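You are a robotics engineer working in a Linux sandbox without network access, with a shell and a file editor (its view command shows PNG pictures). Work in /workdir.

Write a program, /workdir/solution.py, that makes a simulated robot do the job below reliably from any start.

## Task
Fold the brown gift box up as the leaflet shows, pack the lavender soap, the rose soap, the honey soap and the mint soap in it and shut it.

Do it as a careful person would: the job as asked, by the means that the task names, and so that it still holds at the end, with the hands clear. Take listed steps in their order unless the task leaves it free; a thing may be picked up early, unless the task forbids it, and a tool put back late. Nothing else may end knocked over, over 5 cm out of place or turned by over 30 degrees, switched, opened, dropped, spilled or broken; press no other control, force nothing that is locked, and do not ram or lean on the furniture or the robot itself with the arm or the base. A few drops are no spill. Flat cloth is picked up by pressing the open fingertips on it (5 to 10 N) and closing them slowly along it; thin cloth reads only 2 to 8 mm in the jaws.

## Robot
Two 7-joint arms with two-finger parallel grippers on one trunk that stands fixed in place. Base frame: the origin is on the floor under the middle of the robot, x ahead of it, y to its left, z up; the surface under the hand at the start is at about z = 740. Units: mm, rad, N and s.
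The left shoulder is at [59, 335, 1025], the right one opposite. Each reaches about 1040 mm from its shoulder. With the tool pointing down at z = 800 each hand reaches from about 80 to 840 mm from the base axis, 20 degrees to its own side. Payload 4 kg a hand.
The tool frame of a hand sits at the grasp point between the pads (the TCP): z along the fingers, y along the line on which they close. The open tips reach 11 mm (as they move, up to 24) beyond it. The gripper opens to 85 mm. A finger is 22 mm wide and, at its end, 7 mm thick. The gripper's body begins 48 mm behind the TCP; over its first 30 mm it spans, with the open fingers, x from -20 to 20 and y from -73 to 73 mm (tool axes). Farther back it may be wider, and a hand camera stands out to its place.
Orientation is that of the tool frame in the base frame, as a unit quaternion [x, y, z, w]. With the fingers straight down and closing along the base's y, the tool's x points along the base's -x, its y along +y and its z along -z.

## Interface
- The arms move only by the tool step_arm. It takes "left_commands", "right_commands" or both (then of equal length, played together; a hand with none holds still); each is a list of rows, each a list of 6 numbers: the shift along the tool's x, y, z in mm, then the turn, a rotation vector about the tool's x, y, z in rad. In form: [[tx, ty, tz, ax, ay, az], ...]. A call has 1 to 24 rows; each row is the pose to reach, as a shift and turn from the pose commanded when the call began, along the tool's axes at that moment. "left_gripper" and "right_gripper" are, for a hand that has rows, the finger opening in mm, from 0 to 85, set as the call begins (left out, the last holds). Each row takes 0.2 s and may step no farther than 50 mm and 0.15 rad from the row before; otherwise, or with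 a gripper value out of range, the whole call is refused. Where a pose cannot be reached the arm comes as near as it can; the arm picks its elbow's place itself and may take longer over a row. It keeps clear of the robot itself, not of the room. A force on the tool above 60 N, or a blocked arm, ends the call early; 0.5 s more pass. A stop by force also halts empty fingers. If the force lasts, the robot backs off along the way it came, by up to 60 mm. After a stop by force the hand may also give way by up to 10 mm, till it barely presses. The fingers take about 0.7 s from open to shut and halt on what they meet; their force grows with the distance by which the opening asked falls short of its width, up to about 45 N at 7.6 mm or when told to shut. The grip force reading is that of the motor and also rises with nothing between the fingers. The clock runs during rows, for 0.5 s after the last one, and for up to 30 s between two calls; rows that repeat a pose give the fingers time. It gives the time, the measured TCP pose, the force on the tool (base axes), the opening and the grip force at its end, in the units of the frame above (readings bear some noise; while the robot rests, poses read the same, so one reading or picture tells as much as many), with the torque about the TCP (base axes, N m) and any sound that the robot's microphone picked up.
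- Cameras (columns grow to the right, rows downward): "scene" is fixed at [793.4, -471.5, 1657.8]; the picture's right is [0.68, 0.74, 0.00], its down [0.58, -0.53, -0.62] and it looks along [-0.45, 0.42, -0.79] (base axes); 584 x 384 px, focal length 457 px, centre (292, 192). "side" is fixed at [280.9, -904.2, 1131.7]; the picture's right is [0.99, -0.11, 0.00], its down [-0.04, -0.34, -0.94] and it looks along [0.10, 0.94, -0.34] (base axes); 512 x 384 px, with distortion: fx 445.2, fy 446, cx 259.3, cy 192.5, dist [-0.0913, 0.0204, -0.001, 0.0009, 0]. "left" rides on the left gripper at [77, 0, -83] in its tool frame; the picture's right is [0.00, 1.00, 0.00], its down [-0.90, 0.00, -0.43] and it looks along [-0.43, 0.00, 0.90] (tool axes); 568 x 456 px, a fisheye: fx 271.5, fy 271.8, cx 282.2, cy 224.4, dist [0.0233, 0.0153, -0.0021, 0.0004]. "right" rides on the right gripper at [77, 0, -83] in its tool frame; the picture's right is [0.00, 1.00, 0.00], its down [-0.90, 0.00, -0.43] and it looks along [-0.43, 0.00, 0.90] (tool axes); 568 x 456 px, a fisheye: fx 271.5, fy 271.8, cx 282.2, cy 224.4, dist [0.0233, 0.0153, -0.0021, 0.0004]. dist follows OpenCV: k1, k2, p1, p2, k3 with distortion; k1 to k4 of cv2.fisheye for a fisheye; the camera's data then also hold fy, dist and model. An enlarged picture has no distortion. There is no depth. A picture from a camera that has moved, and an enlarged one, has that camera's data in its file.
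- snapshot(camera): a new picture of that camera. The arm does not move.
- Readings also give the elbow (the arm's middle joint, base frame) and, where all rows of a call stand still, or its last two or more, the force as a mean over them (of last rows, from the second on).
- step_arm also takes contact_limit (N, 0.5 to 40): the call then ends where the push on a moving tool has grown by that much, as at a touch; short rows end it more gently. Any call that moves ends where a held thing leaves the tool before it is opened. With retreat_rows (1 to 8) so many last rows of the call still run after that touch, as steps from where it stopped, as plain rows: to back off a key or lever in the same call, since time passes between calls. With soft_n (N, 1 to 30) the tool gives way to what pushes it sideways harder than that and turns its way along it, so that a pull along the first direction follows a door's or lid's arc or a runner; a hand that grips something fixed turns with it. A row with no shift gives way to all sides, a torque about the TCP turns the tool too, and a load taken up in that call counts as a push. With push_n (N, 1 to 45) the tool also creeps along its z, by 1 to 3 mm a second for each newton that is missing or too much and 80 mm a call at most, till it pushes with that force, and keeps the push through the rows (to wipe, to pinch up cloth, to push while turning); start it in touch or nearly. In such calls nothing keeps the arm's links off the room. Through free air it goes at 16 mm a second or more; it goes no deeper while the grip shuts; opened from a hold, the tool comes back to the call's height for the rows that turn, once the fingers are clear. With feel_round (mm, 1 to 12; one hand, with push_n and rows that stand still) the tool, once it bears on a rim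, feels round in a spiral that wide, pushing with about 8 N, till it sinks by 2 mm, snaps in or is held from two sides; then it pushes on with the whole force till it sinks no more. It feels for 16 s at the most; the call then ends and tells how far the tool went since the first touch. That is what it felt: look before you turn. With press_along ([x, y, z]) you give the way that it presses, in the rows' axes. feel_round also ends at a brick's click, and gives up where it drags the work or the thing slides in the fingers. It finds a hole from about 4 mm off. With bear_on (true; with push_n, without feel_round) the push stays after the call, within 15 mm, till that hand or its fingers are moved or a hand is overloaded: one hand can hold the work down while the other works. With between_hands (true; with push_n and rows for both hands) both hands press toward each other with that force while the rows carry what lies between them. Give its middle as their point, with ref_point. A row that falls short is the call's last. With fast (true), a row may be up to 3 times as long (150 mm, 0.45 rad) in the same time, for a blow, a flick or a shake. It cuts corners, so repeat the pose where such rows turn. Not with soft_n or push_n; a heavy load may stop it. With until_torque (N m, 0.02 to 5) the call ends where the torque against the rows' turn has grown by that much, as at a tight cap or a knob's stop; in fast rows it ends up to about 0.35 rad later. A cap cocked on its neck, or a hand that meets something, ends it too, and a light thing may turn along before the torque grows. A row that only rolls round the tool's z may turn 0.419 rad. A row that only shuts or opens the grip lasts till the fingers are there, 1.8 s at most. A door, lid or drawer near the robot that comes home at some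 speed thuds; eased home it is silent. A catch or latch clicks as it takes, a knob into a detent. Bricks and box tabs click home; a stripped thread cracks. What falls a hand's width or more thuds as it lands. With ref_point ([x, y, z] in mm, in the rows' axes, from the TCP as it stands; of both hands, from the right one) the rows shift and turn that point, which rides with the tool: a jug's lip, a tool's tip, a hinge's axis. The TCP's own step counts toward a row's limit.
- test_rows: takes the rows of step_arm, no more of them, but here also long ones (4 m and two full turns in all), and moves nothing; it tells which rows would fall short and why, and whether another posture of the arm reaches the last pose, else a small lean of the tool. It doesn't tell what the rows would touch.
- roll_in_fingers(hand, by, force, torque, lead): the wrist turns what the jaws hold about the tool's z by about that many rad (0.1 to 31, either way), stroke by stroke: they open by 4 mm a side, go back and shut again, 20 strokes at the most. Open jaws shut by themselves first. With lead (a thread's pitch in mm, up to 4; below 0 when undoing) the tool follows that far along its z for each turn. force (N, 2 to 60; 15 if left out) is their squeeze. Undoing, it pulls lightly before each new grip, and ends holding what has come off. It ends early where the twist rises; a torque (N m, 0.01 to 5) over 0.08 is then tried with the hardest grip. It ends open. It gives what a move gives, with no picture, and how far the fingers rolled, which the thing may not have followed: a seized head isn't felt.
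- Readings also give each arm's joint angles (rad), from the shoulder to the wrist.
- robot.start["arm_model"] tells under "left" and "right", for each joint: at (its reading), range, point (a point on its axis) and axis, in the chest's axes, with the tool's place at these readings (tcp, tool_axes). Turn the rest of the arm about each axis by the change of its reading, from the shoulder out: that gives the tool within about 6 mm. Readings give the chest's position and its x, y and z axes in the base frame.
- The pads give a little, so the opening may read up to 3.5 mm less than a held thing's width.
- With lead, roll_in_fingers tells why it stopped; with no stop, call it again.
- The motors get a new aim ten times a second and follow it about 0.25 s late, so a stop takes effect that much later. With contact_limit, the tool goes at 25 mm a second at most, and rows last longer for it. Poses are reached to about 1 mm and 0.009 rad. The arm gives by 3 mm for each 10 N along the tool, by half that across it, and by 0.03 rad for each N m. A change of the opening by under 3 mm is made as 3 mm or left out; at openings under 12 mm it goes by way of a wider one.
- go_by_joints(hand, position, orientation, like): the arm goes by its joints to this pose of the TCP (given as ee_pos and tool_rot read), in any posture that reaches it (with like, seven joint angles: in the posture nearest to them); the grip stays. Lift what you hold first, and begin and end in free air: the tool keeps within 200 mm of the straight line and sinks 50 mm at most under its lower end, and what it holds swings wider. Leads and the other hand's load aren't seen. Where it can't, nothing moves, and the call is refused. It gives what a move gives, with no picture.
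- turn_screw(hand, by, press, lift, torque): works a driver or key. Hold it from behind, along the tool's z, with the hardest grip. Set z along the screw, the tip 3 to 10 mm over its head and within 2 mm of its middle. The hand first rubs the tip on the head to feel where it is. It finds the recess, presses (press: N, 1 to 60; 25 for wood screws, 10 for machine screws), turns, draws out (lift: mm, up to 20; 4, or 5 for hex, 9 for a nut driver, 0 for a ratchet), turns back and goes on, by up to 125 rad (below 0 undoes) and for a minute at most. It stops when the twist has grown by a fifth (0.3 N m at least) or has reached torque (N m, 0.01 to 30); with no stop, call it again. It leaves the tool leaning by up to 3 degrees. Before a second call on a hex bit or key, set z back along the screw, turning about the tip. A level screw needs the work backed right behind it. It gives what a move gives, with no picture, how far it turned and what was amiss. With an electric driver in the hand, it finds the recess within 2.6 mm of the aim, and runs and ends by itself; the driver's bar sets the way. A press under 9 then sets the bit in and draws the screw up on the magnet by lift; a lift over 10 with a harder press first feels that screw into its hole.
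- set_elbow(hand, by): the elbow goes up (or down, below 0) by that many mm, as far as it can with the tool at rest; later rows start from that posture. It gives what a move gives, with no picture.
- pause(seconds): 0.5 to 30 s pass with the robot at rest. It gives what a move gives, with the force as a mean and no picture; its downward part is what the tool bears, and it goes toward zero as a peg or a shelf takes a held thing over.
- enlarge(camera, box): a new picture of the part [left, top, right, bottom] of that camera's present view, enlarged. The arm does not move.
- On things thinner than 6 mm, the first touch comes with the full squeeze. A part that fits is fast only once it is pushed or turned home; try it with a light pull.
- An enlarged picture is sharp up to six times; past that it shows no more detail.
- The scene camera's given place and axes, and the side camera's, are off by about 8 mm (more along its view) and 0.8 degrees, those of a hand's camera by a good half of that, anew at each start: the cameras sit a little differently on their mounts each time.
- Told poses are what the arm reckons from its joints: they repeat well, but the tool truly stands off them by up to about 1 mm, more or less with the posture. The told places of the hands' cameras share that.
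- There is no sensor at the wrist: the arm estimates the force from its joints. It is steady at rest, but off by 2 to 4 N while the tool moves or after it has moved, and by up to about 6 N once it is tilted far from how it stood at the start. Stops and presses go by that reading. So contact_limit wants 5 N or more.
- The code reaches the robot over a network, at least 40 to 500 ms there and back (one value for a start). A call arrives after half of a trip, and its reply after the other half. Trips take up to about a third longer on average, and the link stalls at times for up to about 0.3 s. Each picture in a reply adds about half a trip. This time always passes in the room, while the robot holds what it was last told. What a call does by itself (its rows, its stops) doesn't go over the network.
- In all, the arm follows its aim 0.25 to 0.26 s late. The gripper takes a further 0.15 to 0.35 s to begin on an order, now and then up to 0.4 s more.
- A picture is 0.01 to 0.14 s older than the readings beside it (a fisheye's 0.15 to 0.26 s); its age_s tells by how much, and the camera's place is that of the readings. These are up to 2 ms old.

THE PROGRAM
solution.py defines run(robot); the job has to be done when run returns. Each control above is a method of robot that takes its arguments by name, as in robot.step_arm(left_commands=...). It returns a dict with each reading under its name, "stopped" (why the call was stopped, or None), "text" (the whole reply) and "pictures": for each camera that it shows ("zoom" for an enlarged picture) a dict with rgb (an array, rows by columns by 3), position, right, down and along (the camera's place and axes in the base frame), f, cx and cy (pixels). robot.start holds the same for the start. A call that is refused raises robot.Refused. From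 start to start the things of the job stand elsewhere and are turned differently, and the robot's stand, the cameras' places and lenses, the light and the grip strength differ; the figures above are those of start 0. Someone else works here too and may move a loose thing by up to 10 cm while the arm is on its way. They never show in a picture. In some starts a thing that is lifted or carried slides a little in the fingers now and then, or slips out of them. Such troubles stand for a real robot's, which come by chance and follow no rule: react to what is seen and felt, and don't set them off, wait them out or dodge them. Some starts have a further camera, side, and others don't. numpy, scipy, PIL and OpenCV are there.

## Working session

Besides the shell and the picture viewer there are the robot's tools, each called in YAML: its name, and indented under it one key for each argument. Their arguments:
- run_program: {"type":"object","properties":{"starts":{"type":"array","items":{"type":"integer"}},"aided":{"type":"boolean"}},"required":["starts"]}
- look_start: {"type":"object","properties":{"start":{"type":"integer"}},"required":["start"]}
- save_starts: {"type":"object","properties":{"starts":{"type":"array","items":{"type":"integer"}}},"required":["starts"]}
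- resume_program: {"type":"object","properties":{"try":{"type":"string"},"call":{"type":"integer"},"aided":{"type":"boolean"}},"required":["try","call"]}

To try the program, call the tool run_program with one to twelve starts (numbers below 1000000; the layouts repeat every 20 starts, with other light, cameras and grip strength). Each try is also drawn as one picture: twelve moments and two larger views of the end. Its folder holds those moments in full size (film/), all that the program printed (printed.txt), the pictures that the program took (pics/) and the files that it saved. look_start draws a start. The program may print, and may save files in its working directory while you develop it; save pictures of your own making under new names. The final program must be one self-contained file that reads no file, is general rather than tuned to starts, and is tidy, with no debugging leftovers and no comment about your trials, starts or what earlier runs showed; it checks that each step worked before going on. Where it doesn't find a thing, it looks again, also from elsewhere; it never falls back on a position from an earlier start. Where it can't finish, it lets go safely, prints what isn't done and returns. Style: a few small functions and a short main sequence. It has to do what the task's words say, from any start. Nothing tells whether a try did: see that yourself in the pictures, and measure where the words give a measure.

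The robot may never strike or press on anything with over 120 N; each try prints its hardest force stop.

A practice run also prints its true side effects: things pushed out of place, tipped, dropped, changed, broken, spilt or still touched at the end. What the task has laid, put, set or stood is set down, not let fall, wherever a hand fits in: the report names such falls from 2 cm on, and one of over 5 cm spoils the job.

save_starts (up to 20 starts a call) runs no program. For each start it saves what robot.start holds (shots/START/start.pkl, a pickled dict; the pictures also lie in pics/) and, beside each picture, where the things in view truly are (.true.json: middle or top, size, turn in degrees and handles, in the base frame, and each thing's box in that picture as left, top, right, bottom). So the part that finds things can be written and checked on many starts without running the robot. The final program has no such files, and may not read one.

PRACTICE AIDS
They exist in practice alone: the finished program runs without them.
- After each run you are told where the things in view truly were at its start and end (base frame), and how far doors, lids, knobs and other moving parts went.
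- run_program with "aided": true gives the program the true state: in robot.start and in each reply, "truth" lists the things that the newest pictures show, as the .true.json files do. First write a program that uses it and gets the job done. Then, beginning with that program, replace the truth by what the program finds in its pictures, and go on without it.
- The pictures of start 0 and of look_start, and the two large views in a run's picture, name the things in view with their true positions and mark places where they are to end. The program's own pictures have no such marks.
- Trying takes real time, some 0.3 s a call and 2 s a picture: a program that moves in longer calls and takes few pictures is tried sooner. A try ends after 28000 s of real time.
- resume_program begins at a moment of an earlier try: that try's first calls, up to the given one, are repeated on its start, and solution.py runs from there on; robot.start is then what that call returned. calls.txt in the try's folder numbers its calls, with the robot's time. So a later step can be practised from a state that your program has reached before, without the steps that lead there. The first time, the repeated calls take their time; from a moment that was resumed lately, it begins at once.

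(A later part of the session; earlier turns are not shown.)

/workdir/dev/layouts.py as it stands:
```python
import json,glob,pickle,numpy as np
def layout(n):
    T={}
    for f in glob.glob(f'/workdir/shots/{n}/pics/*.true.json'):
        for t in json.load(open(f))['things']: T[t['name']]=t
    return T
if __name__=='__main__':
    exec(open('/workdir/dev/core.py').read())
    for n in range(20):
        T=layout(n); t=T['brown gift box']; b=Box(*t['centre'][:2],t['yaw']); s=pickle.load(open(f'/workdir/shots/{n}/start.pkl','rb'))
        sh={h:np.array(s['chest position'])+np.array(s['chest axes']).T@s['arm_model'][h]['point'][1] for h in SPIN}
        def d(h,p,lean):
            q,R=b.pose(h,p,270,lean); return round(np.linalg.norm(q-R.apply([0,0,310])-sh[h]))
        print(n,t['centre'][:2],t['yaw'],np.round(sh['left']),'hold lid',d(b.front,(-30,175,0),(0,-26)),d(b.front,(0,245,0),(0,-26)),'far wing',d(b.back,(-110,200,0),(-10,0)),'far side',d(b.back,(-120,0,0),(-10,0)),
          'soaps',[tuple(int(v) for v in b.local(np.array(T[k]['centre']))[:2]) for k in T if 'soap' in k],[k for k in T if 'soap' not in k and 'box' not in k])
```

```bash
cd /workdir && cat src/p2.py
```

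```text
# ---------------------------------------------------------------- the box

def mirrored(*half):
    """An outline that is the same on both sides of x = 0."""
    return np.vstack([half, np.multiply(half, (-1, 1))[::-1]])


def strip(x, y0, y1):
    return mirrored((x, y0), (x, y1))


def cut_blank():
    """Each panel of the flat blank: its parent, a point of its crease, the way out from there, its outline."""
    panels = {
        "bottom": (None, (0, 0), (0, 0), strip(76.5, -81.6, 81.5)),
        "front wall": ("bottom", (0, -81.6), (0, -1), strip(78, -81.6, -132.8)),
        "wall top": ("front wall", (0, -132.8), (0, -1), strip(73.5, -132.8, -139.6)),
        "inner wall": ("wall top", (0, -139.6), (0, -1),
                       mirrored((73.6, -139.6), (71.2, -188.4), (59, -188.4), (57, -191.7), (27, -191.7), (25, -188.4))),
        "back wall": ("bottom", (0, 81.5), (0, 1), strip(76.5, 81.5, 132.5)),
        "lid": ("back wall", (0, 132.5), (0, 1), strip(72.5, 132.5, 285.6)),
        "flap": ("lid", (0, 285.6), (0, 1), mirrored((67.3, 285.6), (55.8, 328.7)))}
    wall = [(76.5, -78.3), (127.8, -78.3), (127.8, 78.2), (76.5, 78.2)]
    front_ear = [(79.4, -78.3), (125.7, -78.3), (125.7, -118), (115.7, -138.4), (79.4, -138.4)]
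    back_ear = [(80, 78.2), (125.7, 78.2), (125.7, 116), (116, 136.5), (80, 136.5)]
    wing = [(72, 139.5), (80, 140.5), (90, 147), (101, 159), (109, 173), (115.3, 187), (115.3, 262.3), (72, 280)]
    for side, x in SIDES.items():
        panels[side + " side"] = ("bottom", (76.5 * x, 0), (x, 0), np.multiply(wall, (x, 1)))
        panels[side + " front ear"] = (side + " side", (0, -78.3), (0, -1), np.multiply(front_ear, (x, 1)))
        panels[side + " back ear"] = (side + " side", (0, 78.2), (0, 1), np.multiply(back_ear, (x, 1)))
        panels[side + " wing"] = ("lid", (72 * x, 205), (x, 0), np.multiply(wing, (x, 1)))
    return panels


PANELS = cut_blank()


class Box:
    """Where the box lies (x, y and skew), how far it is folded, and which hand works at which end."""

    def __init__(self, front, place):
        self.front, self.back = front, other_hand(front)
        self.place = np.array(place, float)
        self.angles = dict.fromkeys(PANELS, 0.0)
        self.loose = set()  # panels whose angle is only known roughly

    def bend(self, angles, loose=True):
        self.angles |= angles
        self.loose = self.loose | angles.keys() if loose else self.loose - angles.keys()

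    def sure(self, panel="bottom"):
        """The panels whose place is known exactly."""
        below = [self.sure(child) for child in PANELS if PANELS[child][0] == panel]
        return set() if panel in self.loose else {panel}.union(*below)

    def axes(self):
        c, s = cos_sin(self.place[2])
        return np.array([[-c, -s, 0], np.multiply([s, -c, 0], SPIN[self.front]), UP])

    def world(self, points):
        return np.asarray(points) @ self.axes() + [*self.place[:2], TABLE]

    def local(self, points):
        return (np.asarray(points) - [*self.place[:2], TABLE]) @ self.axes().T

    def end(self, hand):
        """The sign of y at this hand's end of the box."""
        return 1 if hand == self.back else -1

    def pose(self, hand, point, lean=(0, 0), gap=0, turn=270, edge=(0, 0)):
        """The pose that brings the fingertips, or a spot off their middle by edge, to a point of the box's frame."""
        x, y, _ = self.axes()
        about_y, about_x = Rotation.from_rotvec([np.cross(UP, x) * lean[0], np.cross(UP, y) * lean[1]], degrees=True)
        leaning = about_y * about_x
        tilt = Rotation.align_vectors(leaning.apply(UP), UP)[0]
        turn += SPIN[hand] * (self.place[2] + (tilt.inv() * leaning).as_rotvec(degrees=True)[2])
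        tcp = self.world(point) - leaning.apply([*edge, -tip_reach(gap)] @ self.axes())
        return np.r_[tcp, min(turn, LAST_TURN), tilt.as_rotvec(degrees=True)[:2]]

    def across(self, hand, panel, edge=True):
        """Poses of the fingers across a panel's crease: u out from it, z up, v along it."""
        crease, out = map(np.array, PANELS[panel][1:3])
        along = np.abs(out[::-1])

        def at(u, z, lean=2, v=0, sway=0, gap=0):
            point = [*(crease + u * out + v * along), z]
            face = gap / 2 if gap else np.multiply((-6.3, -11), edge)  # the outer finger's pad, or the shut fingers' flank
            return self.pose(hand, point, lean * out + sway * along, gap, edge=out * face)
        return at

    def rim(self, panel):
        """Points round a panel, on its two faces, as it is folded now."""
        corners = np.array(PANELS[panel][3], float)
        ring = np.vstack([np.linspace(a, b, int(np.linalg.norm(b - a) / 5) + 1, endpoint=False)
                          for a, b in zip(corners, np.roll(corners, -1, axis=0))])
        points = np.vstack([np.c_[ring, np.full(len(ring), z)] for z in (0, 3)])
        while panel:
            parent, crease, out, _ = PANELS[panel]
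            fold = Rotation.from_rotvec(np.cross([*out, 0], UP) * self.angles[panel], degrees=True)
            points = fold.apply(points - [*crease, 1.5]) + [*crease, 1.5]
            panel = parent
        return points.reshape(2, -1, 3)

    def footprint(self):
        """Points round all panels, on the table."""
        return self.world(np.vstack([self.rim(panel)[0] for panel in PANELS]))[:, :2]


# ---------------------------------------------------------------- seeing

class View:
    """A hand camera's picture; its colours are redness, blueness and brightness, relative to the table's."""

    def __init__(self, picture, mount):
        self.picture, self.mount = picture, mount
        red, green, blue = cv2.split(np.log(cv2.GaussianBlur(picture["rgb"].astype(np.float32), (0, 0), 0.8) + 1))
        colours = np.dstack([red - green, blue - green, green])
        lit = green > np.log(45)
        ahead = colours[:290][lit[:290]]  # the fingers fill the rows below
        table = np.median(ahead[ahead[:, 0] < np.percentile(ahead[:, 0], 8) + 0.07], axis=0)
        self.colours = np.where(lit[..., None], colours - table, np.nan)

    def pixels(self, points):
        p = self.picture
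        rays = (points.reshape(-1, 3) - p["position"]) @ np.transpose([p["right"], p["down"], p["along"]])
        x, y, z = Rotation.from_rotvec(self.mount[3:], degrees=True).apply(rays - self.mount[:3]).T
        off = np.hypot(x, y) + 1e-9
        angle = np.arctan2(off, z)
        scale = angle * np.polyval([*p["dist"][::-1], 1], angle ** 2) / off
        return np.c_[p["cx"] + p["f"] * scale * x, p["cy"] + p["fy"] * scale * y].reshape(*points.shape[:-1], 2)

    def colour(self, pixels, channel=0):
        """NaN where the picture is dark or ends."""
        return map_coordinates(self.colours[..., channel], pixels.T[::-1], order=1, cval=np.nan).T


def table_grid(cell, x=(150, 950), y=(-650, 650), height=0):
    xs, ys = np.meshgrid(np.arange(*x, cell), np.arange(*y, cell), indexing="ij")
    return np.dstack([xs, ys, np.full(xs.shape, TABLE + height)])


def covered(box, view):
    """The pixels that the box takes up."""
    cover = np.zeros(view.colours.shape[:2], np.uint8)
    for panel in PANELS:
        for face in view.pixels(box.world(box.rim(panel))):
            cv2.fillPoly(cover, [np.round(face * 8).astype(np.int32)], 1, shift=3)
    return cover


def silhouette(box, view):
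    """The points of the sure panels' rims that stand against the table: in the box's frame, in the picture,
    and their outward directions there."""
    found = []
    for panel in sorted(box.sure()):
        rim = box.rim(panel)
        faces = view.pixels(box.world(rim))
        middle = faces.mean(axis=0)
        outward = (np.roll(middle, 1, axis=0) - np.roll(middle, -1, axis=0))[:, ::-1] * [1, -1]
        outward *= np.sign(np.sum(outward * (middle - middle.mean(axis=0))))
        outward /= np.linalg.norm(outward, axis=1, keepdims=True) + 1e-9
        outer = np.argmax(np.sum(faces * outward, axis=2), axis=0), np.arange(len(middle))
        found.append(np.c_[rim[outer], faces[outer], outward])
    cover = covered(box, view)
    points, pixels, outward = np.split(np.vstack(found), [3, 5], axis=1)
    clear = sum(map_coordinates(cover, (pixels + d * outward).T[::-1], order=0, cval=1) for d in (3, 7)) == 0
    return points[clear], pixels[clear], outward[clear]


def card_edges(box, view, reach):
    """Where card meets table in the picture, within reach pixels of the rims of the panels that are not loose."""
    points, pixels, outward = silhouette(box, view)
    shifts = np.arange(-reach - 3, reach + 3.1, 0.25)
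    red = view.colour(pixels[:, None] + shifts[:, None] * outward[:, None])
    inside, outside = red[:, :-24], red[:, 24:]
    crossing = (inside > CARD) & (outside < BARE) & (red[:, 12:-12] > (inside + outside) / 2)
    last = crossing.shape[1] - 1 - np.argmax(crossing[:, ::-1], axis=1)
    seen = crossing.any(axis=1) & ~crossing[:, -1]
    return points[seen], (pixels + (shifts[last + 12, None] + 0.125) * outward)[seen], outward[seen]


def fit_box(box, views, mounts=()):
    """Fit the box's place, and these camera mounts, to the card's edges; tells whether they pin it down."""
    def misses(values):
        box.place = values[:3].copy()
        for mount, part in zip(mounts, values[3:].reshape(-1, 6)):
            mount[:] = part
        return np.concatenate([np.sum((view.pixels(box.world(points)) - pixels) * outward, axis=1)
                               for view, (points, pixels, outward) in zip(views, edges)]
                              + [mount / [4, 4, 8, 0.4, 0.4, 0.4] for mount in mounts] + [(values[:3] - start) / 30])

    start = box.place.copy()
    for reach in (18, 12, 6, 3):
        edges = [card_edges(box, view, reach) for view in views]
        fit = least_squares(misses, np.concatenate([box.place, *mounts]), loss="cauchy", f_scale=reach / 5)
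        misses(fit.x)
    doubt = np.sqrt(np.diag(np.linalg.inv(fit.jac[:, :3].T @ fit.jac[:, :3])))
    return doubt.max() < 1.5 and min(card_share(box, view) for view in views) > 0.88


def card_share(box, view):
    """How much of the box's outline is card rather than table, just inside its edge."""
    _, pixels, outward = silhouette(box, view)
    red = view.colour(pixels - 3 * outward)
    return (np.sum(red > CARD) + 1) / (np.sum(red > CARD) + np.sum(red < BARE) + 1)


def check(box, view, panel, short):
    """Raise Failed unless the table shows where the panel would be if it stood at this lesser angle."""
    probe = deepcopy(box)
    probe.angles[panel] = short
    red = view.colours[covered(probe, view) > cv2.dilate(covered(box, view), np.ones((7, 7), np.uint8)), 0]
    if np.sum(red > CARD) >= np.sum(red < BARE):
        raise Failed(f"the {panel} is not folded far enough")


def best_match(chart, grid, shapes, turns):
    """The best (score, x, y, turn) for weighted polygons on a chart of the table."""
    cell = grid[1, 0, 0] - grid[0, 0, 0]
    half = int(max(np.linalg.norm(corners, axis=1).max() for corners, _ in shapes) / cell) + 1
    padded = np.pad(chart.astype(np.float32), half)
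    matches = []
    for turn in turns:
        c, s = cos_sin(turn)
        pattern = np.zeros((2 * half + 1,) * 2, np.float32)
        for corners, weight in shapes:
            cv2.fillPoly(pattern, [np.round((corners @ [[s, c], [c, -s]] / cell + half) * 8).astype(np.int32)], weight,
                         shift=3)
        pattern /= np.where(pattern > 0, pattern[pattern > 0].sum(), -pattern[pattern < 0].sum())
        _, score, _, (column, row) = cv2.minMaxLoc(cv2.matchTemplate(padded, pattern, cv2.TM_CCORR))
        matches.append((score, *grid[row, column, :2], turn))
    return max(matches)


def search_box(box, views, turns):
    """Roughly where the box lies and by how much it is turned from its last skew, from its outline alone."""
    grid = table_grid(4)
    red = np.array([view.colour(view.pixels(grid)) for view in views])
    chart = np.where((red < BARE).any(axis=0), -1, (red > CARD).any(axis=0))
    eye = views[0].picture["position"]
    rims = [box.world(box.rim(panel)[0]) for panel in PANELS]
    shadows = [(eye + (rim - eye) * (eye[2] - TABLE) / (eye[2] - rim[:, 2:]))[:, :2] - box.place[:2] for rim in rims]
    margins = [(shadow + 16 * cos_sin(way), -1) for shadow in shadows for way in range(0, 360, 45)]
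    return best_match(chart, grid, margins + [(shadow, 1) for shadow in shadows], turns)[1:]


def find_soap(name, views, grid):
    """The best (score, x, y, direction of its length) for a soap: two coloured ends and a white band."""
    colour, spread = SOAPS[name]
    likeness = []
    for view in views:
        colours = np.dstack([view.colour(view.pixels(grid), channel) for channel in range(3)])
        table = np.where(colours[..., :1] < CARD, np.clip(colours * 200 + 128.5, 0, 255), 128).astype(np.uint8)
        around = cv2.medianBlur(table, int(55 / (grid[1, 0, 0] - grid[0, 0, 0])) * 2 + 1) / 200 - 0.64
        likeness.append(np.exp(-np.sum(((colours - around - colour) / spread) ** 2, axis=2) / 2))
    chart = np.nansum(likeness, axis=0) / np.maximum(np.isfinite(likeness).sum(axis=0), 1)
    shapes = [(strip(x, -y, y), weight) for x, y, weight in ((37, 29, -1), (27, 19.5, 1), (9, 19.5, -2))]
    return best_match(chart, grid, shapes, range(0, 180, 3))


class Table:
    """What lies round the box: the table's near edge, things that the hands must avoid, and the soaps."""

    def __init__(self, views, box):
        self.grid = table_grid(4)
        found = {name: find_soap(name, views, table_grid(2.5, height=19)) for name in SOAPS}
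        self.soaps = {name: np.array(match[1:]) for name, match in found.items() if match[0] > SOAP_SEEN}
        free = (np.array([view.colour(view.pixels(self.grid)) for view in views]) < BARE).any(axis=0)
        free = cv2.morphologyEx(free.astype(np.uint8), cv2.MORPH_OPEN, np.ones((5, 5), np.uint8)) > 0
        self.edge = np.median(self.grid[np.argmax(free, axis=0), 0, 0])
        flat = box.local(self.grid)[..., :2]
        for _, _, _, corners in PANELS.values():
            free |= np.all((flat > np.min(corners, axis=0) - 9) & (flat < np.max(corners, axis=0) + 9), axis=2)
        for soap in self.soaps.values():
            free |= np.linalg.norm(self.grid[..., :2] - soap[:2], axis=2) < 44
        free = cv2.morphologyEx(free.astype(np.uint8), cv2.MORPH_CLOSE, np.ones((7, 7), np.uint8)) > 0
        self.distance = 4 * distance_transform_edt(free | (self.grid[..., 0] < self.edge + 60))

    def room(self, points):
        """How far these points are from anything that is not box or soap."""
        cells = (np.asarray(points)[..., :2] - self.grid[0, 0, :2]) / 4
        return map_coordinates(self.distance, cells.T, order=1, mode="nearest").T
```

```bash
cd /workdir && cat src/p3.py
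```

```text
def survey(arms, tries=3):
    """Look over the table with both hands: find the blank, and calibrate the cameras on it."""
    views = []
    for shift in (0, -60, 60)[:tries]:
        for y, height, turn in ((180, 280, 60), (190, 280, 165), (300, 300, 270)):
            arms.move({hand: [upright(470 + shift, side * y, height, turn)] for hand, side in SPIN.items()})
            views += [arms.view(hand) for hand in SPIN]
        x, y, turn = search_box(Box("left", (500, 0, 0)), views[-6:], range(-90, 270, 3))
        box = Box("left", (x, y, turn)) if turn < 90 else Box("right", (x, y, turn - 180))
        if fit_box(box, views[-6:], list(arms.mount.values())):
            table = Table(views, box)
            if len(table.soaps) == len(SOAPS):
                return box, table
    raise Failed("the blank or a soap is not in sight")


def locate(arms, box, hand, y, height=170):
    """Look at the box from above this y of its own, and update its place."""
    last = box.place.copy()
    for x, higher in ((0, 0), (30, 60), (-30, 110)):
        arms.go(hand, arms.above(hand, 130), box.pose(hand, (x, y, height + higher)))
        view = arms.view(hand)
        if fit_box(box, [view]):
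            return view
        box.place = last.copy()
        box.place = search_box(box, [view], range(-45, 46, 3)) + last * [0, 0, 1]
        if fit_box(box, [view]):
            return view
        box.place = last.copy()
    raise Failed("the box is not to be made out")


# ---------------------------------------------------------------- folding

def lift_hands(arms):
    arms.move({hand: [arms.above(hand, 130)] for hand in SPIN}, 25)


def stand_by(arms, box, hand, y):
    arms.go(hand, arms.above(hand, 150), box.pose(hand, (0, y, 150)))


def hold(arms, box, hand, point, lean, look_from):
    """Pin the card to the table with one hand's shut fingers, and look where it lies now with the other."""
    other = other_hand(hand)

    def at(z):
        return box.pose(hand, (*point, z), (0, lean * box.end(hand)))

    stand_by(arms, box, other, look_from)
    arms.go(hand, arms.above(hand), at(110), grip=0)
    arms.go(hand, at(30), at(12), step=20)
    arms.go(hand, at(-8), step=5)
    arms.go(hand, at(-8 - np.clip(35 - arms.push(hand), 0, 16) / 2), step=5)
    spot = box.world([*point, 0])
    locate(arms, box, other, look_from)
    if np.linalg.norm(box.world([*point, 0]) - spot) > 20:
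        raise Failed("the box has moved")


def let_go(arms, hand):
    pose = arms.aim[hand]
    arms.go(hand, pose + [0, 0, 30, 0, 0, 0], step=6)
    arms.go(hand, arms.above(hand, 130), step=25)


def pry(arms, hand, at, width, gap):
    """Lift a flat panel off the table by the friction of a finger on its edge, far enough to stay up a little."""
    at = partial(at, lean=8 if gap else 2, gap=gap)
    z = -2.3 - 1.4 * (at(1, 0) - at(0, 0))[0]  # the springy arm rises as it pulls, and sinks as it pushes
    arms.go(hand, at(width + 9, 110), at(width + 9, 12), grip=gap)
    arms.go(hand, at(width + 9, z), step=5)
    for u in width - np.arange(13, 32, 3):
        arms.go(hand, at(u, z), step=5)
        if arms.drag(hand) > 18:
            break
    arc = [(u, z) + (cos_sin(angle) - (1, 0)) * (width - 13, width - 6) for angle in range(10, 61, 10)]
    arms.go(hand, *[at(*point) for point in arc], step=9)
    arms.go(hand, at(*arc[-1] + (20, 0)), at(width + 16, width / 2), at(width + 16, width + 20), step=10)
    arms.grip(hand, 0, at(width + 16, 110), 1)


def crease(arms, hand, at, width, peak, bulge, seconds):
    """Get behind a lifted panel and fold it over to the peak angle, from which it springs back part way."""
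    def arc(angle):
        c, s = cos_sin(angle)
        off = bulge * np.clip((135 - angle) / 50, 0, 1)  # the fingers' backs are thicker than their tips
        if angle < 75:
            return at(width * c + off - 5, max(width * s - 15, 2))
        return at((width - 10) * c + (1.5 + off) * s, 2 + (width - 10) * s - 1.5 * c)

    arms.go(hand, at(width + 16, 20), at(width + 12, 2), step=15)
    arms.go(hand, *map(arc, [20, 30, 45, 60, *range(80, peak - 5, 15), peak]), step=8)
    if seconds:
        arms.wait(seconds)
    arms.go(hand, *map(arc, range(peak - 15, 80, -15)), at(36, width - 7), at(40, 110), step=12)


def side_hand(box):
    """The hand for a side wall: the one that can turn with a skewed blank, else the one that has more elbow room."""
    _, y, skew = box.place
    return "right" if (skew if abs(skew) > 10 else y) > 0 else "left"


def fold_side(arms, box, side):
    hand = side_hand(box) if side == "near" else box.back
    holder, end = other_hand(hand), box.end(hand)
    hold(arms, box, holder, (0, -12 * end), 26, 130 * end)
    at = box.across(hand, side + " side")
    arms.go(hand, at(60, 120, v=60 * end))
    pry(arms, hand, at, 51.5, 40)
    box.bend({side + " side": 20})
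    locate(arms, box, hand, 130 * end)
    arms.go(hand, at(60, 120, v=60 * end))
    v, sway = (35, 3) if side == "near" else (45, 15)
    crease(arms, hand, partial(at, lean=3, v=v * end, sway=sway * end), 51.5, 137, 6, 8)
    box.bend({side + " side": 79})
    let_go(arms, holder)
    check(box, locate(arms, box, hand, 130 * end), side + " side", 55)


def release_side(arms, hand):
    arms.grip(hand, 30)
    arms.go(hand, arms.aim[hand] + np.r_[rotation(hand, arms.aim[hand]).apply([0, 0, -110]), 0, 0, 0], step=25)


def work_place(box, table):
    """Where both hands reach the whole blank, clear of the table's edge and of what stands behind."""
    nearest = max(table.edge + 146, 420)
    for x in np.linspace(max(nearest, 450), nearest, 7):
        goal = Box(box.front, (x, SPIN[box.front] * np.interp(x, (420, 520), (70, -10)), 0))
        if table.room(goal.footprint()).min() > 55:
            break
    return goal


def slide_way(box, goal):
    """First straighten the blank and draw it in, then shift it along the table."""
    stops = [box.place, [goal.place[0], box.place[1], goal.place[2]], goal.place]
    return [Box(box.front, place) for a, b in zip(stops, stops[1:]) for place in np.linspace(a, b, 5)]


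def slide(arms, box, table):
    goal = work_place(box, table)
    clear_way(arms, table, slide_way(box, goal))
    hand = side_hand(box)
    end = box.end(hand)
    stand_by(arms, box, other_hand(hand), -230 * end)
    locate(arms, box, hand, 130 * end)
    arms.go(hand, box.pose(hand, (84, 0, 110), (8, 0), 45), grip=45)
    arms.go(hand, box.pose(hand, (81, 0, 26), (8, 0), 45), step=20)
    arms.grip(hand, 0, box.pose(hand, (80.5, 0, 24), (8, 0)))
    way = slide_way(box, goal)
    arms.move({hand: [step.pose(hand, (80.5, 0, 24), (8, 0)) for step in way],
               other_hand(hand): [step.pose(other_hand(hand), (0, -230 * end, 150)) for step in way]}, 12)
    box.place = goal.place.copy()
    release_side(arms, hand)
    locate(arms, box, hand, 130 * end)
    if np.any(np.abs(box.place - goal.place) > (10, 20, 4)):
        raise Failed("the blank did not follow")


def fold_ear(arms, box, side, end):
    """Sweep an ear inwards with one finger; a back ear is also pinched, as nothing else will hold it in."""
    hand, x = box.back if end == "back" else box.front, SIDES[side]
    y = box.end(hand)
    hold(arms, box, other_hand(hand), (0, -12 if y > 0 else 25), 26 if y > 0 else 20, 130 if y > 0 else -95)

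    def at(u, v, z, gap=70):
        return box.pose(hand, (x * u, y * v, z), (0, 5 * y), gap, edge=(-x * gap / 2, 0))

    arms.go(hand, at(118, 112, 120, 0), at(118, 112, 18, 0), grip=0, step=30)
    arms.go(hand, at(95, 112, 18, 0), step=20)
    arms.grip(hand, 70, at(60, 112, 20), 4)
    arms.go(hand, at(47, 102, 20), at(44, 88, 20), at(48, 62, 20), step=10)
    if end == "back":
        arms.grip(hand, 9, at(70, 62, 18, 9), 6)
        arms.wait(5)
        arms.grip(hand, 40, at(60, 62, 20, 40))
        arms.go(hand, at(60, 62, 120, 40), step=30)
    else:
        arms.go(hand, at(52, 58, 20), at(48, 62, 20), at(44, 88, 20), at(47, 102, 20), at(58, 118, 20), step=10)
        arms.go(hand, at(60, 120, 120))
    box.bend({f"{side} {end} ear": 100 if end == "back" else 72, side + " side": 73})
    let_go(arms, other_hand(hand))
    check(box, locate(arms, box, hand, 130 if y > 0 else -95), f"{side} {end} ear", 15)


def fold_front(arms, box):
    """Raise the front wall, roll its top and the inner wall over the ears, and click the tabs home."""
    hand, holder = box.front, box.back
    stand_by(arms, box, hand, -170)
    locate(arms, box, holder, 130)
    at = partial(box.across(hand, "front wall", edge=False), lean=0)

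    def wall(x, z, lean, y=35, sway=28, gap=0):
        return box.pose(holder, (x, y, z), (lean, sway), gap)

    arms.go(hand, at(130, 110, lean=35), at(127, 9, lean=35), grip=0)
    arms.go(holder, wall(95, 110, 14, gap=45), grip=45)
    arms.go(holder, wall(88, 45, 14, gap=45), wall(82, 26, 14, gap=45), step=20)
    arms.grip(holder, 0, wall(81.5, 22, 14))
    arms.go(holder, wall(81.5, 46.5, 14, sway=32.8), step=6)  # tips the blank, so that a finger gets under its end
    arms.go(hand, at(99, 8, lean=35), step=10)
    arms.go(holder, wall(81.5, 22, 14), wall(83, 14, 20), step=6)
    arms.go(hand, *[at(*radius * cos_sin(angle), lean=lean)
                    for angle, radius, lean in ((15, 99, 35), (30, 98, 35), (50, 96, 28), (68, 94, 15))], step=10)
    arms.go(holder, wall(76.5, 14, 0), step=6)
    arms.go(hand, at(10, 92), at(-12, 86), at(-30, 75), at(-36, 54), step=6)
    for _ in range(4):  # the far ear wedges under the wall's top unless it is let off a few times
        for _ in range(3):
            arms.go(hand, at(-38, 48), step=6)
            arms.go(hand, at(-38, 64), at(-38, 54), step=20)
        arms.go(hand, at(-42, 42), step=6)
        if arms.push(hand) < 14:
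            break
    else:
        raise Failed("the front wall's top does not go over the ears")
    arms.go(hand, at(-46, 34), at(-44, 25), at(-37, 16), at(-30, 12, lean=-3), step=6)
    clicks = arms.clicks
    for push, seat in ((24, 44), (30, 42), (34, 40)):
        arms.go(hand, at(-31, 9, lean=-5, v=30), step=8)
        arms.move({hand: [at(push - 31, 9 + push / 10, lean=-5, v=30)],
                   holder: [wall(76.5, 14, 0, y=35 + 0.8 * push)]}, 4)
        arms.move({hand: [at(-30, 12, lean=-5, v=30)], holder: [wall(76.5, 14, 0)]}, 6)
        arms.go(hand, at(-30, 80, v=30), at(-5, 80), at(-5, 60), step=12)
        arms.go(hand, at(-5, seat), step=4)
        arms.go(hand, at(-5, 80), step=12)
        if arms.clicks > clicks:
            break
        arms.go(hand, at(-45, 80), at(-45, 20), step=12)
    else:
        raise Failed("the tabs do not click home")
    release_side(arms, holder)
    stand_by(arms, box, hand, -170)
    box.bend({"front wall": 90, "wall top": 90, "inner wall": 90, "near side": 90, "far side": 90}, loose=False)
    box.bend({"near front ear": 90, "far front ear": 90})
    locate(arms, box, holder, 130)


def raise_back(arms, box, length, top):
    """With the front hand on the side wall, get under the end of the lid and push the back wall upright."""
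    hand, holder = box.back, box.front
    at = box.across(hand, "back wall")

    def wall(y, z, lean=-32, gap=0):
        return box.pose(holder, (76.5, y, z), (0, lean), gap)

    arms.move({hand: [arms.above(hand, 150), at(270, 150, 20), at(265, 16, 35)]}, grip=0)
    arms.go(holder, arms.above(holder), wall(-82, 110, gap=34), grip=34)
    arms.go(holder, wall(-33, 32, gap=34), step=20)
    arms.grip(holder, 0, wall(-32, 30))
    if not 0.5 < arms.gap(holder) < 9:
        raise Failed("the side wall is not between the fingers")
    arms.go(holder, wall(-38.7, 39, -43), step=5)  # tips the box on its front edge
    arms.go(hand, at(length - 14, 16, 35), step=12)
    arms.go(holder, wall(-32, 28), step=5)
    arc = [at(*(length - 14) * cos_sin(angle), lean)
           for angle, lean in ((15, 36), (30, 42), (45, 48), (60, 42), (75, 32), (top, 22))]
    arms.go(hand, *arc, step=12)
    return at, arc


def fold_back_wall(arms, box):
    """Crease the back wall, which won't stay up before the lid is shut, and lay the lid down again to work on."""
    stand_by(arms, box, box.front, -170)
    locate(arms, box, box.back, 130)
    at, arc = raise_back(arms, box, 246.5, 96)
    arms.go(box.back, *arc[-2:0:-1], at(255, 145, 35), at(200, 235, 15), step=25)
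    arms.go(box.back, at(110, 200), at(115, 130), step=25)
    arms.go(box.back, at(100, 50), at(70, 12), at(70, -1), step=10)
    arms.wait(10)
    let_go(arms, box.back)
    release_side(arms, box.front)
    box.bend({"back wall": 10})


def hold_lid(arms, box, x):
    """The lid is held flat, which tips the tray back a little; so only the lid's part tells the box's place."""
    box.angles["back wall"] = 0
    box.bend({"front wall": 90, "near side": 90, "far side": 90})
    hold(arms, box, box.front, (x, 190), 26, 270)


def fold_flap(arms, box):
    """The flap is creased lightly: pressing on the inner wall is what keeps the lid shut."""
    hold_lid(arms, box, 0)
    at = box.across(box.back, "flap")
    pry(arms, box.back, at, 43, 0)
    box.bend({"flap": 20})
    locate(arms, box, box.back, 270)
    arms.go(box.back, at(60, 120))
    crease(arms, box.back, partial(at, lean=8), 42.4, 100, 0, 0)
    box.bend({"flap": 48})
    check(box, locate(arms, box, box.back, 270), "flap", 20)
    box.bend({"flap": 48}, loose=False)
    let_go(arms, box.front)


def fold_wing(arms, box, side):
    """The wings are creased to stand just over upright, so that they go in between the side walls."""
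    hold_lid(arms, box, -25 * SIDES[side])
    at = box.across(box.back, side + " wing")
    arms.go(box.back, at(60, 120, v=90))
    pry(arms, box.back, at, 43.5, 40)
    box.bend({side + " wing": 20})
    locate(arms, box, box.back, 270)
    arms.go(box.back, at(60, 120, v=90))
    crease(arms, box.back, partial(at, lean=5, v=35, sway=5 if side == "near" else 18), 43.5, 163, 6, 8)
    box.bend({side + " wing": 96})
    check(box, locate(arms, box, box.back, 270), side + " wing", 72)
    box.bend({side + " wing": 96}, loose=False)
    let_go(arms, box.front)


def locate_tray(arms, box):
    box.loose = PANELS.keys() - {"bottom", "near side", "far side", "front wall", "wall top"}
    stand_by(arms, box, box.back, 230)
    return locate(arms, box, box.front, 20)


def shut_lid(arms, box):
    """Swing the lid over, then tuck its flap in behind the inner wall and press it home."""
    hand, pusher = box.front, box.back
    locate_tray(arms, box)
    at, _ = raise_back(arms, box, 204, 89)

    def behind_lid(angle, radius, lean):
        c, s = cos_sin(90 + angle)
        return at(radius * c + 1.5 * s, 52.5 + radius * s - 1.5 * c, lean)

    def on_flap(y, z, lean=0):
        return box.pose(hand, (0, y, z), (0, lean), 64, 180, (0, -32))

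    def on_lid(z):
        return box.pose(hand, (0, -50, z), turn=180)

    arms.go(pusher, behind_lid(15, 128, 25), behind_lid(33, 128, 25), step=10)
    release_side(arms, hand)
    arms.go(hand, box.pose(hand, (0, -200, 190), turn=180), grip=64)
    arms.go(pusher, behind_lid(50, 115, 25), behind_lid(62, 90, 30), step=8)
    arms.go(hand, on_flap(-125, 160, -15), on_flap(-122, 112, -12))
    arms.go(hand, on_flap(-115, 100, -8), step=8)
    arms.go(pusher, at(30, 110, 30), at(25, 42, 25), step=20)
    arms.go(pusher, at(-4, 42, 25), step=6)
    arms.go(hand, on_flap(-100, 98, -4), on_flap(-88, 92), on_flap(-78, 87), on_flap(-70, 84), on_flap(-66, 83),
            on_flap(-68, 70, -6), on_flap(-71, 60, -10), step=6)
    arms.go(hand, on_flap(-85, 62, -10), on_flap(-90, 130), step=10)
    arms.go(hand, on_lid(130), on_lid(130), on_lid(95), grip=0)
    arms.go(hand, on_lid(50), step=5)
    arms.wait(8)
    arms.go(hand, on_lid(130), step=10)
    arms.go(pusher, at(25, 42, 25), at(30, 130, 25), step=10)
    box.bend({"back wall": 90, "lid": 90, "flap": 90})
    locate_tray(arms, box)


# ---------------------------------------------------------------- the soaps

def reach(hand, pose):
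    """How far the wrist is from the shoulder."""
    wrist = pose[:3] - rotation(hand, pose).apply([0, 0, 310])
    return np.linalg.norm(wrist - [59, 335 * SPIN[hand], 1025])


def soap_pose(hand, x, y, height, turn, lean):
    """Fingertips at this height over a point, leaning about the line on which they close."""
    tilt = rotation(hand, upright(x, y, 0, turn)).apply([0, lean, 0])
    pose = np.r_[x, y, TABLE + height, turn, tilt[:2]]
    return pose - np.r_[rotation(hand, pose).apply([0, 0, tip_reach(40)]), 0, 0, 0]


def choose_grasp(table, name):
    """The (hand, turn, lean, width) that suits the soap's place best; upright and across its width if possible."""
    x, y, direction = table.soaps[name]
    hand = "left" if y > 0 else "right"
    others = np.array([soap[:2] for other, soap in table.soaps.items() if other != name])
    options = []
    for quarter in range(4):
        turn = (SPIN[hand] * direction + 90 * quarter + 40) % 360 - 40
        for lean in (0, -10, 10, -20, 20):
            width, pose = 55 if quarter % 2 else 40, soap_pose(hand, x, y, 9, turn, lean)
            spots = pose[:3] + rotation(hand, pose).apply([[0, 55, -60], [0, -55, -60], [85, 0, -100], [0, 0, -250]])
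            fingers = [x, y] + rotation(hand, pose).apply([[0, width / 2 + 18, 0], [0, -width / 2 - 18, 0]])[:, :2]
            lacks = [*((25, 25, 35, 65) - table.room(spots)), reach(hand, pose) - 715, 280 - reach(hand, pose),
                     45 - np.linalg.norm(fingers[:, None] - others, axis=2).min(), 2 * (abs(turn - 165) - 115)]
            options.append((np.maximum(lacks, 0).sum() + abs(lean) / 2 + (width - 40) / 2 + abs(turn - 200) / 100,
                            hand, turn, lean, width))
    return min(options)[1:]


def travel(arms, hand, pose, **options):
    """Go over to a pose along the table's near part, away from what stands at the back."""
    start = arms.above(hand, pose[2] - TABLE)
    corner = (start + pose) / 2
    corner[:2] = (start[0], pose[1]) if start[0] < pose[0] else (pose[0], start[1])
    corner[2] = start[2]
    arms.go(hand, start, corner, pose, **options)


def pick_soap(arms, table, name):
    """Look at the soap from right above until it lies where it was last seen, then take it."""
    for _ in range(4):
        hand, turn, lean, width = choose_grasp(table, name)
        x, y, _ = last = table.soaps[name]
        travel(arms, hand, soap_pose(hand, x, y, 120, turn, lean), grip=85)
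        arms.go(hand, soap_pose(hand, x, y, 75, turn, lean))
        grid = table_grid(1.25, (x - 150, x + 150), (y - 150, y + 150), 19)
        score, *place = find_soap(name, [arms.view(hand)], grid)
        if score < SOAP_SEEN:
            raise Failed(f"the {name} soap is not where it was")
        x, y, direction = table.soaps[name] = np.array(place)
        if np.linalg.norm(place[:2] - last[:2]) < 15:
            break
    else:
        raise Failed(f"the {name} soap does not lie still")
    turn += (SPIN[hand] * direction - turn + 45) % 90 - 45
    at = partial(soap_pose, hand, x, y, turn=turn, lean=lean)
    arms.go(hand, at(45), at(32), grip=width + 24, step=15)
    arms.go(hand, at(9), step=8, contact_limit=12)
    arms.grip(hand, width - 4, rows=4)
    if abs(arms.gap(hand) - width) > 2:
        raise Failed(f"the {name} soap is not in the fingers")
    arms.go(hand, at(120), step=25)
    return hand, turn, lean, width


def set_down(arms, hand, at, width, name):
    """Lower the held soap to the poses at(height of its underside), and let it go."""
    travel(arms, hand, at(111), step=30)
    arms.go(hand, at(30), step=25)
    if arms.gap(hand) < width - 2:
        raise Failed(f"the {name} soap slipped out of the fingers")
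    arms.go(hand, at(0.5), step=6)
    arms.grip(hand, width + 7)
    arms.go(hand, at(50), step=15)
    arms.go(hand, at(111))


def park_soap(arms, table, name, grasp, boxes):
    """Set the held soap down on the nearest free spot that is in easy reach and out of the blank's way."""
    hand, turn, lean, width = grasp
    spots = table.grid[::3, ::3, :2].reshape(-1, 2)
    others = [soap[:2] for other, soap in table.soaps.items() if other != name]
    far = np.linalg.norm(spots - [59, 335 * SPIN[hand]], axis=1)
    lacks = [110 - distance(spots, np.vstack([box.footprint() for box in boxes])), 105 - distance(spots, others),
             130 - table.room(spots), table.edge + 50 - spots[:, 0], far - 600, 350 - far,
             np.abs(spots[:, 1] - SPIN[hand] * 320) - 200]
    x, y = spots[np.argmin(np.maximum(lacks, 0).sum(axis=0) + distance(spots, [table.soaps[name][:2]]) / 20)]
    set_down(arms, hand, lambda z: soap_pose(hand, x, y, 9 + z, 180, lean), width, name)
    table.soaps[name] = np.array([x, y, 0 if width == 40 else 90])


def distance(points, others):
    """From each point to the nearest of the others."""
    return KDTree(others).query(points)[0]


def clear_way(arms, table, boxes):
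    """Move the soaps that lie too near the blank at any of these places."""
    for name in SOAPS:
        if distance(table.soaps[name][:2], np.vstack([box.footprint() for box in boxes])) < 85:
            spread_hands(arms)
            park_soap(arms, table, name, pick_soap(arms, table, name), boxes)


def spread_hands(arms):
    arms.move({hand: [arms.above(hand, 150), upright(450, 280 * side, 150)] for hand, side in SPIN.items()})


def pack_soap(arms, box, table, name, slot):
    spread_hands(arms)
    hand, _, lean, width = grasp = pick_soap(arms, table, name)
    if lean or width != 40:
        park_soap(arms, table, name, grasp, [box])
        hand, _, lean, width = pick_soap(arms, table, name)
    set_down(arms, hand, lambda z: box.pose(hand, (*slot, 12 + z), gap=40), width, name)
    table.soaps[name] = np.r_[box.world([*slot, 0])[:2], box.place[2] + 90]
```

```bash
cd /workdir && cat src/p4.py && cat dev/wrap.py
```

```text
def attempt(arms, step, *args, tries=3):
    for left in reversed(range(tries)):
        try:
            return step(arms, *args)
        except Failed as trouble:
            print(f"{step.__name__}: {trouble}")
            lift_hands(arms)
            if not left:
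                raise


def job(arms):
    box, table = survey(arms)
    attempt(arms, clear_way, table, slide_way(box, work_place(box, table)))
    attempt(arms, fold_side, box, "near")
    attempt(arms, slide, box, table)
    attempt(arms, fold_side, box, "far")
    for end in ("back", "front"):
        for side in ("far", "near"):
            attempt(arms, fold_ear, box, side, end)
    attempt(arms, fold_front, box, tries=1)
    attempt(arms, fold_back_wall, box)
    attempt(arms, fold_flap, box)
    for side in SIDES:
        attempt(arms, fold_wing, box, side)
    locate_tray(arms, box)
    for name, slot in zip(SOAPS, SLOTS):
        attempt(arms, pack_soap, box, table, name, slot)
    attempt(arms, shut_lid, box, tries=1)
    spread_hands(arms)


def run(robot):
    arms = Arms(robot)
    try:
        job(arms)
    except (Failed, robot.Refused) as trouble:
        print("not done:", trouble)


# ---- dev logging
import pickle, sys
LOGGER = []
class Logged:
    def __init__(s, robot): s.r = robot; s.start = robot.start; s.Refused = robot.Refused; s.log = []; s.truth = {}; LOGGER.append(s); s.note(robot.start, 'start', {})
    def __getattr__(s, name):
        def call(**k):
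            rep = getattr(s.r, name)(**k); s.note(rep, name, k); return rep
        return call
    def note(s, rep, name, k):
        f = sys._getframe(2); stack = []; state = {}
        while f and f.f_code.co_name != 'run':
            stack.append((f.f_code.co_name, f.f_lineno))
            for v in f.f_locals.values():
                if isinstance(v, Box) and v is f.f_locals.get('box'): state['box'] = (v.front, v.place.tolist(), dict(v.angles), sorted(v.loose))
                if isinstance(v, Arms) and hasattr(v, 'mount'): state['mount'] = {h: m.tolist() for h, m in v.mount.items()}; state['aim'] = {h: p.tolist() for h, p in v.aim.items()}
                if isinstance(v, Table): state['soaps'] = {n: p.tolist() for n, p in v.soaps.items()}; state['edge'] = v.edge
            f = f.f_back
        s.truth.update({t['name']: round(t['now']) for t in rep.get('truth') or [] if 'now' in t})
        e = {k: v for k, v in rep.items() if k != 'pictures'}
        if name == 'snapshot': e['picture'] = {**rep['pictures'][k['camera']], 'hand': k['camera']}; e['picture']['rgb'] = cv2.imencode('.png', e['picture']['rgb'])[1]
        s.log.append(e | state | {'call': name, 'stack': stack})
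inner_run = run
def run(robot):
    r = Logged(robot)
    try: (globals().get('dev_run') or inner_run)(r)
    finally: pickle.dump(r.log, open('log.pkl', 'wb'))
```

```bash
cd /workdir && ls; ls tries 2>/dev/null | tail -8; ls tries/036_start0 tries/036_start0/film 2>/dev/null | head -50; cat dev/lg.py; cat dev/dry.py; nproc; free -g
```

```text
dev
final.py
pics
runs
shots
solution.py
src
start0
"""lg.py RUN [regex of step] : timeline of a logged run"""
import sys,pickle,re,numpy as np,glob
SHORT={'right side':'Rs','left side':'Ls','right front ear':'Rfe','left front ear':'Lfe','right back ear':'Rbe','left back ear':'Lbe','front wall':'fw','wall top':'top','inner wall':'in','back wall':'bw','lid':'lid','right lid wing':'Rw','left lid wing':'Lw','lid flap':'flap'}
def load(run):
    d=glob.glob(f'/workdir/runs/{run}')[0]; L=pickle.load(open(d+'/log.pkl','rb')); T={}
    for e in L:
        for t in e.get('truth') or []: T[t['name'].replace('brown gift box ','')]=t
        e['T']=dict(T); e['q']={v:round(T[k]['now']) for k,v in SHORT.items() if k in T}
        if 'brown gift box' in T: t=T['brown gift box']; e['place']=np.r_[t['centre'][:2],(t['yaw']+90)%180-90]; e['tilt']=t['tilt']
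        names=[n for n,l in e['stack']]; e['step']=names[names.index('attempt')-1] if 'attempt' in names else names[-2] if len(names)>1 else ''
        e['where']=next((f'{n}:{l}' for n,l in e['stack'] if n not in('call','play','move','go','grip','wait','view')),'')
    return L
def line(i,e,last):
    q=' '.join(f'{k}={v}' for k,v in e['q'].items() if abs(v-last.get(k,0))>=2); last.update({k:v for k,v in e['q'].items() if abs(v-last.get(k,0))>=2})
    return f"{i} {e.get('time',0):.0f}s {e['where']} {q}"
def extra(e): return [l[:150] for l in e.get('text','').split('\n') if l and e['call']!='snapshot' and not l.startswith(('time','left_','right_','chest','left joints','right joints','stops so far'))]
if __name__=='__main__':
    L=load(sys.argv[1]); last={}; np.set_printoptions(precision=1,suppress=True)
    if len(sys.argv)>2:
        a,b=map(int,sys.argv[2].split('-')); last=dict(L[a-1]['q'])
        for i in range(a,min(b+1,len(L))):
            e=L[i]
            if e['call']!='snapshot': print(line(i,e,last),'|',*e.get('place',np.zeros(3)).astype(int),*(['tilt',e['tilt']] if e.get('tilt') else []),*[np.round(e[h+'_ft_force']).astype(int) for h in('left','right')],*extra(e))
    else:
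        errs=[]
        for i,e in enumerate(L):
            n=L[i+1] if i+1<len(L) else None
            if e['call']=='snapshot' and n and 'box' in n and 'place' in e and e['where'].startswith('locate') and not n['where'].startswith('locate'): errs.append((np.array(n['box'][1])-e['place'])*(e['tilt']<2))
            x=[l for l in extra(e) if 'contact' not in l] if i else []
            if x: print('   ',i,e['where'],*x)
            if n is None or n['step']!=e['step'] or [l for m,l in n['stack'] if m in('job','attempt')]!=[l for m,l in e['stack'] if m in('job','attempt')]:
                print(i,f"{e.get('time',0):.0f}s",e['step'],line(i,e,last).split(' ',3)[3],'|',*e.get('place',np.zeros(3)).astype(int),'err',*[np.array(errs)[np.abs(errs).argmax(0),[0,1,2]]] if errs else ''); errs=[]
        R={h:np.array(L[0]['arm_model'][h]['range']) for h in('left','right')}
        for h in R:
            J=[(np.minimum(np.array(e[h+'_joint angles'])-R[h][:,0],R[h][:,1]-e[h+'_joint angles']),e['where']) for e in L if h+'_joint angles' in e]; M=np.array([j for j,w in J])
            print(h,[(k+1,round(M[:,k].min(),2),J[M[:,k].argmin()][1]) for k in range(7) if M[:,k].min()<.2])
import sys
exec(''.join(open(f'src/p{i}.py').read() for i in(1,2,3,4)))
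class Dry(Arms):
    def __init__(s): s.aim={h:upright(470,300*SPIN[h],300) for h in SPIN}; s.clicks=0; s.log={}; s.t=0; s.n=0
    def play(s,rows,o):
        f=sys._getframe(1)
        while f.f_code.co_name in('play','move','go','grip'): f=f.f_back
        for h,ps in rows.items():
            for p in ps: s.log.setdefault((f.f_code.co_name,f.f_lineno),[]).append(reach(h,p))
            s.aim[h]=ps[-1]
        s.clicks+=1; s.t+=.2*len(ps)+.7; s.n+=1
    def wait(s,t): s.t+=t
    def push(s,h): return 0
    def gap(s,h): return 3
    def view(s,h): s.t+=1; s.v=getattr(s,'v',0)+1
fit_box=lambda *a:True
for k in('check','checked'): globals()[k]=lambda *a,**k:True
for place in((420,70,0),(520,-10,0)):
    a=Dry(); box=Box('left',place); fold_side(a,box,'near'); fold_side(a,box,'far')
    for e in('back','front'):
        for s in SIDES: fold_ear(a,box,s,e)
    fold_front(a,box); fold_back_wall(a,box); fold_flap(a,box); fold_wing(a,box,'near'); fold_wing(a,box,'far'); shut_lid(a,box)
    print(place,round(a.t),a.n,a.v,{k:(round(min(v)),round(max(v))) for k,v in a.log.items() if min(v)<290 or max(v)>700})

from layouts import layout
for n in range(20):
    t=layout(n)['brown gift box']; box=Box('left' if abs(t['yaw'])>90 else 'right',(*t['centre'][:2],(t['yaw']+90)%180-90)); a=Dry(); fold_side(a,box,'near')
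    print(n,box.place,side_hand(box),{k[0]:(round(min(v)),round(max(v))) for k,v in a.log.items() if min(v)<285 or max(v)>700})
2
               total        used        free      shared  buff/cache   available
Mem:               3           0           3           0           0           3
Swap:              0           0           0
```

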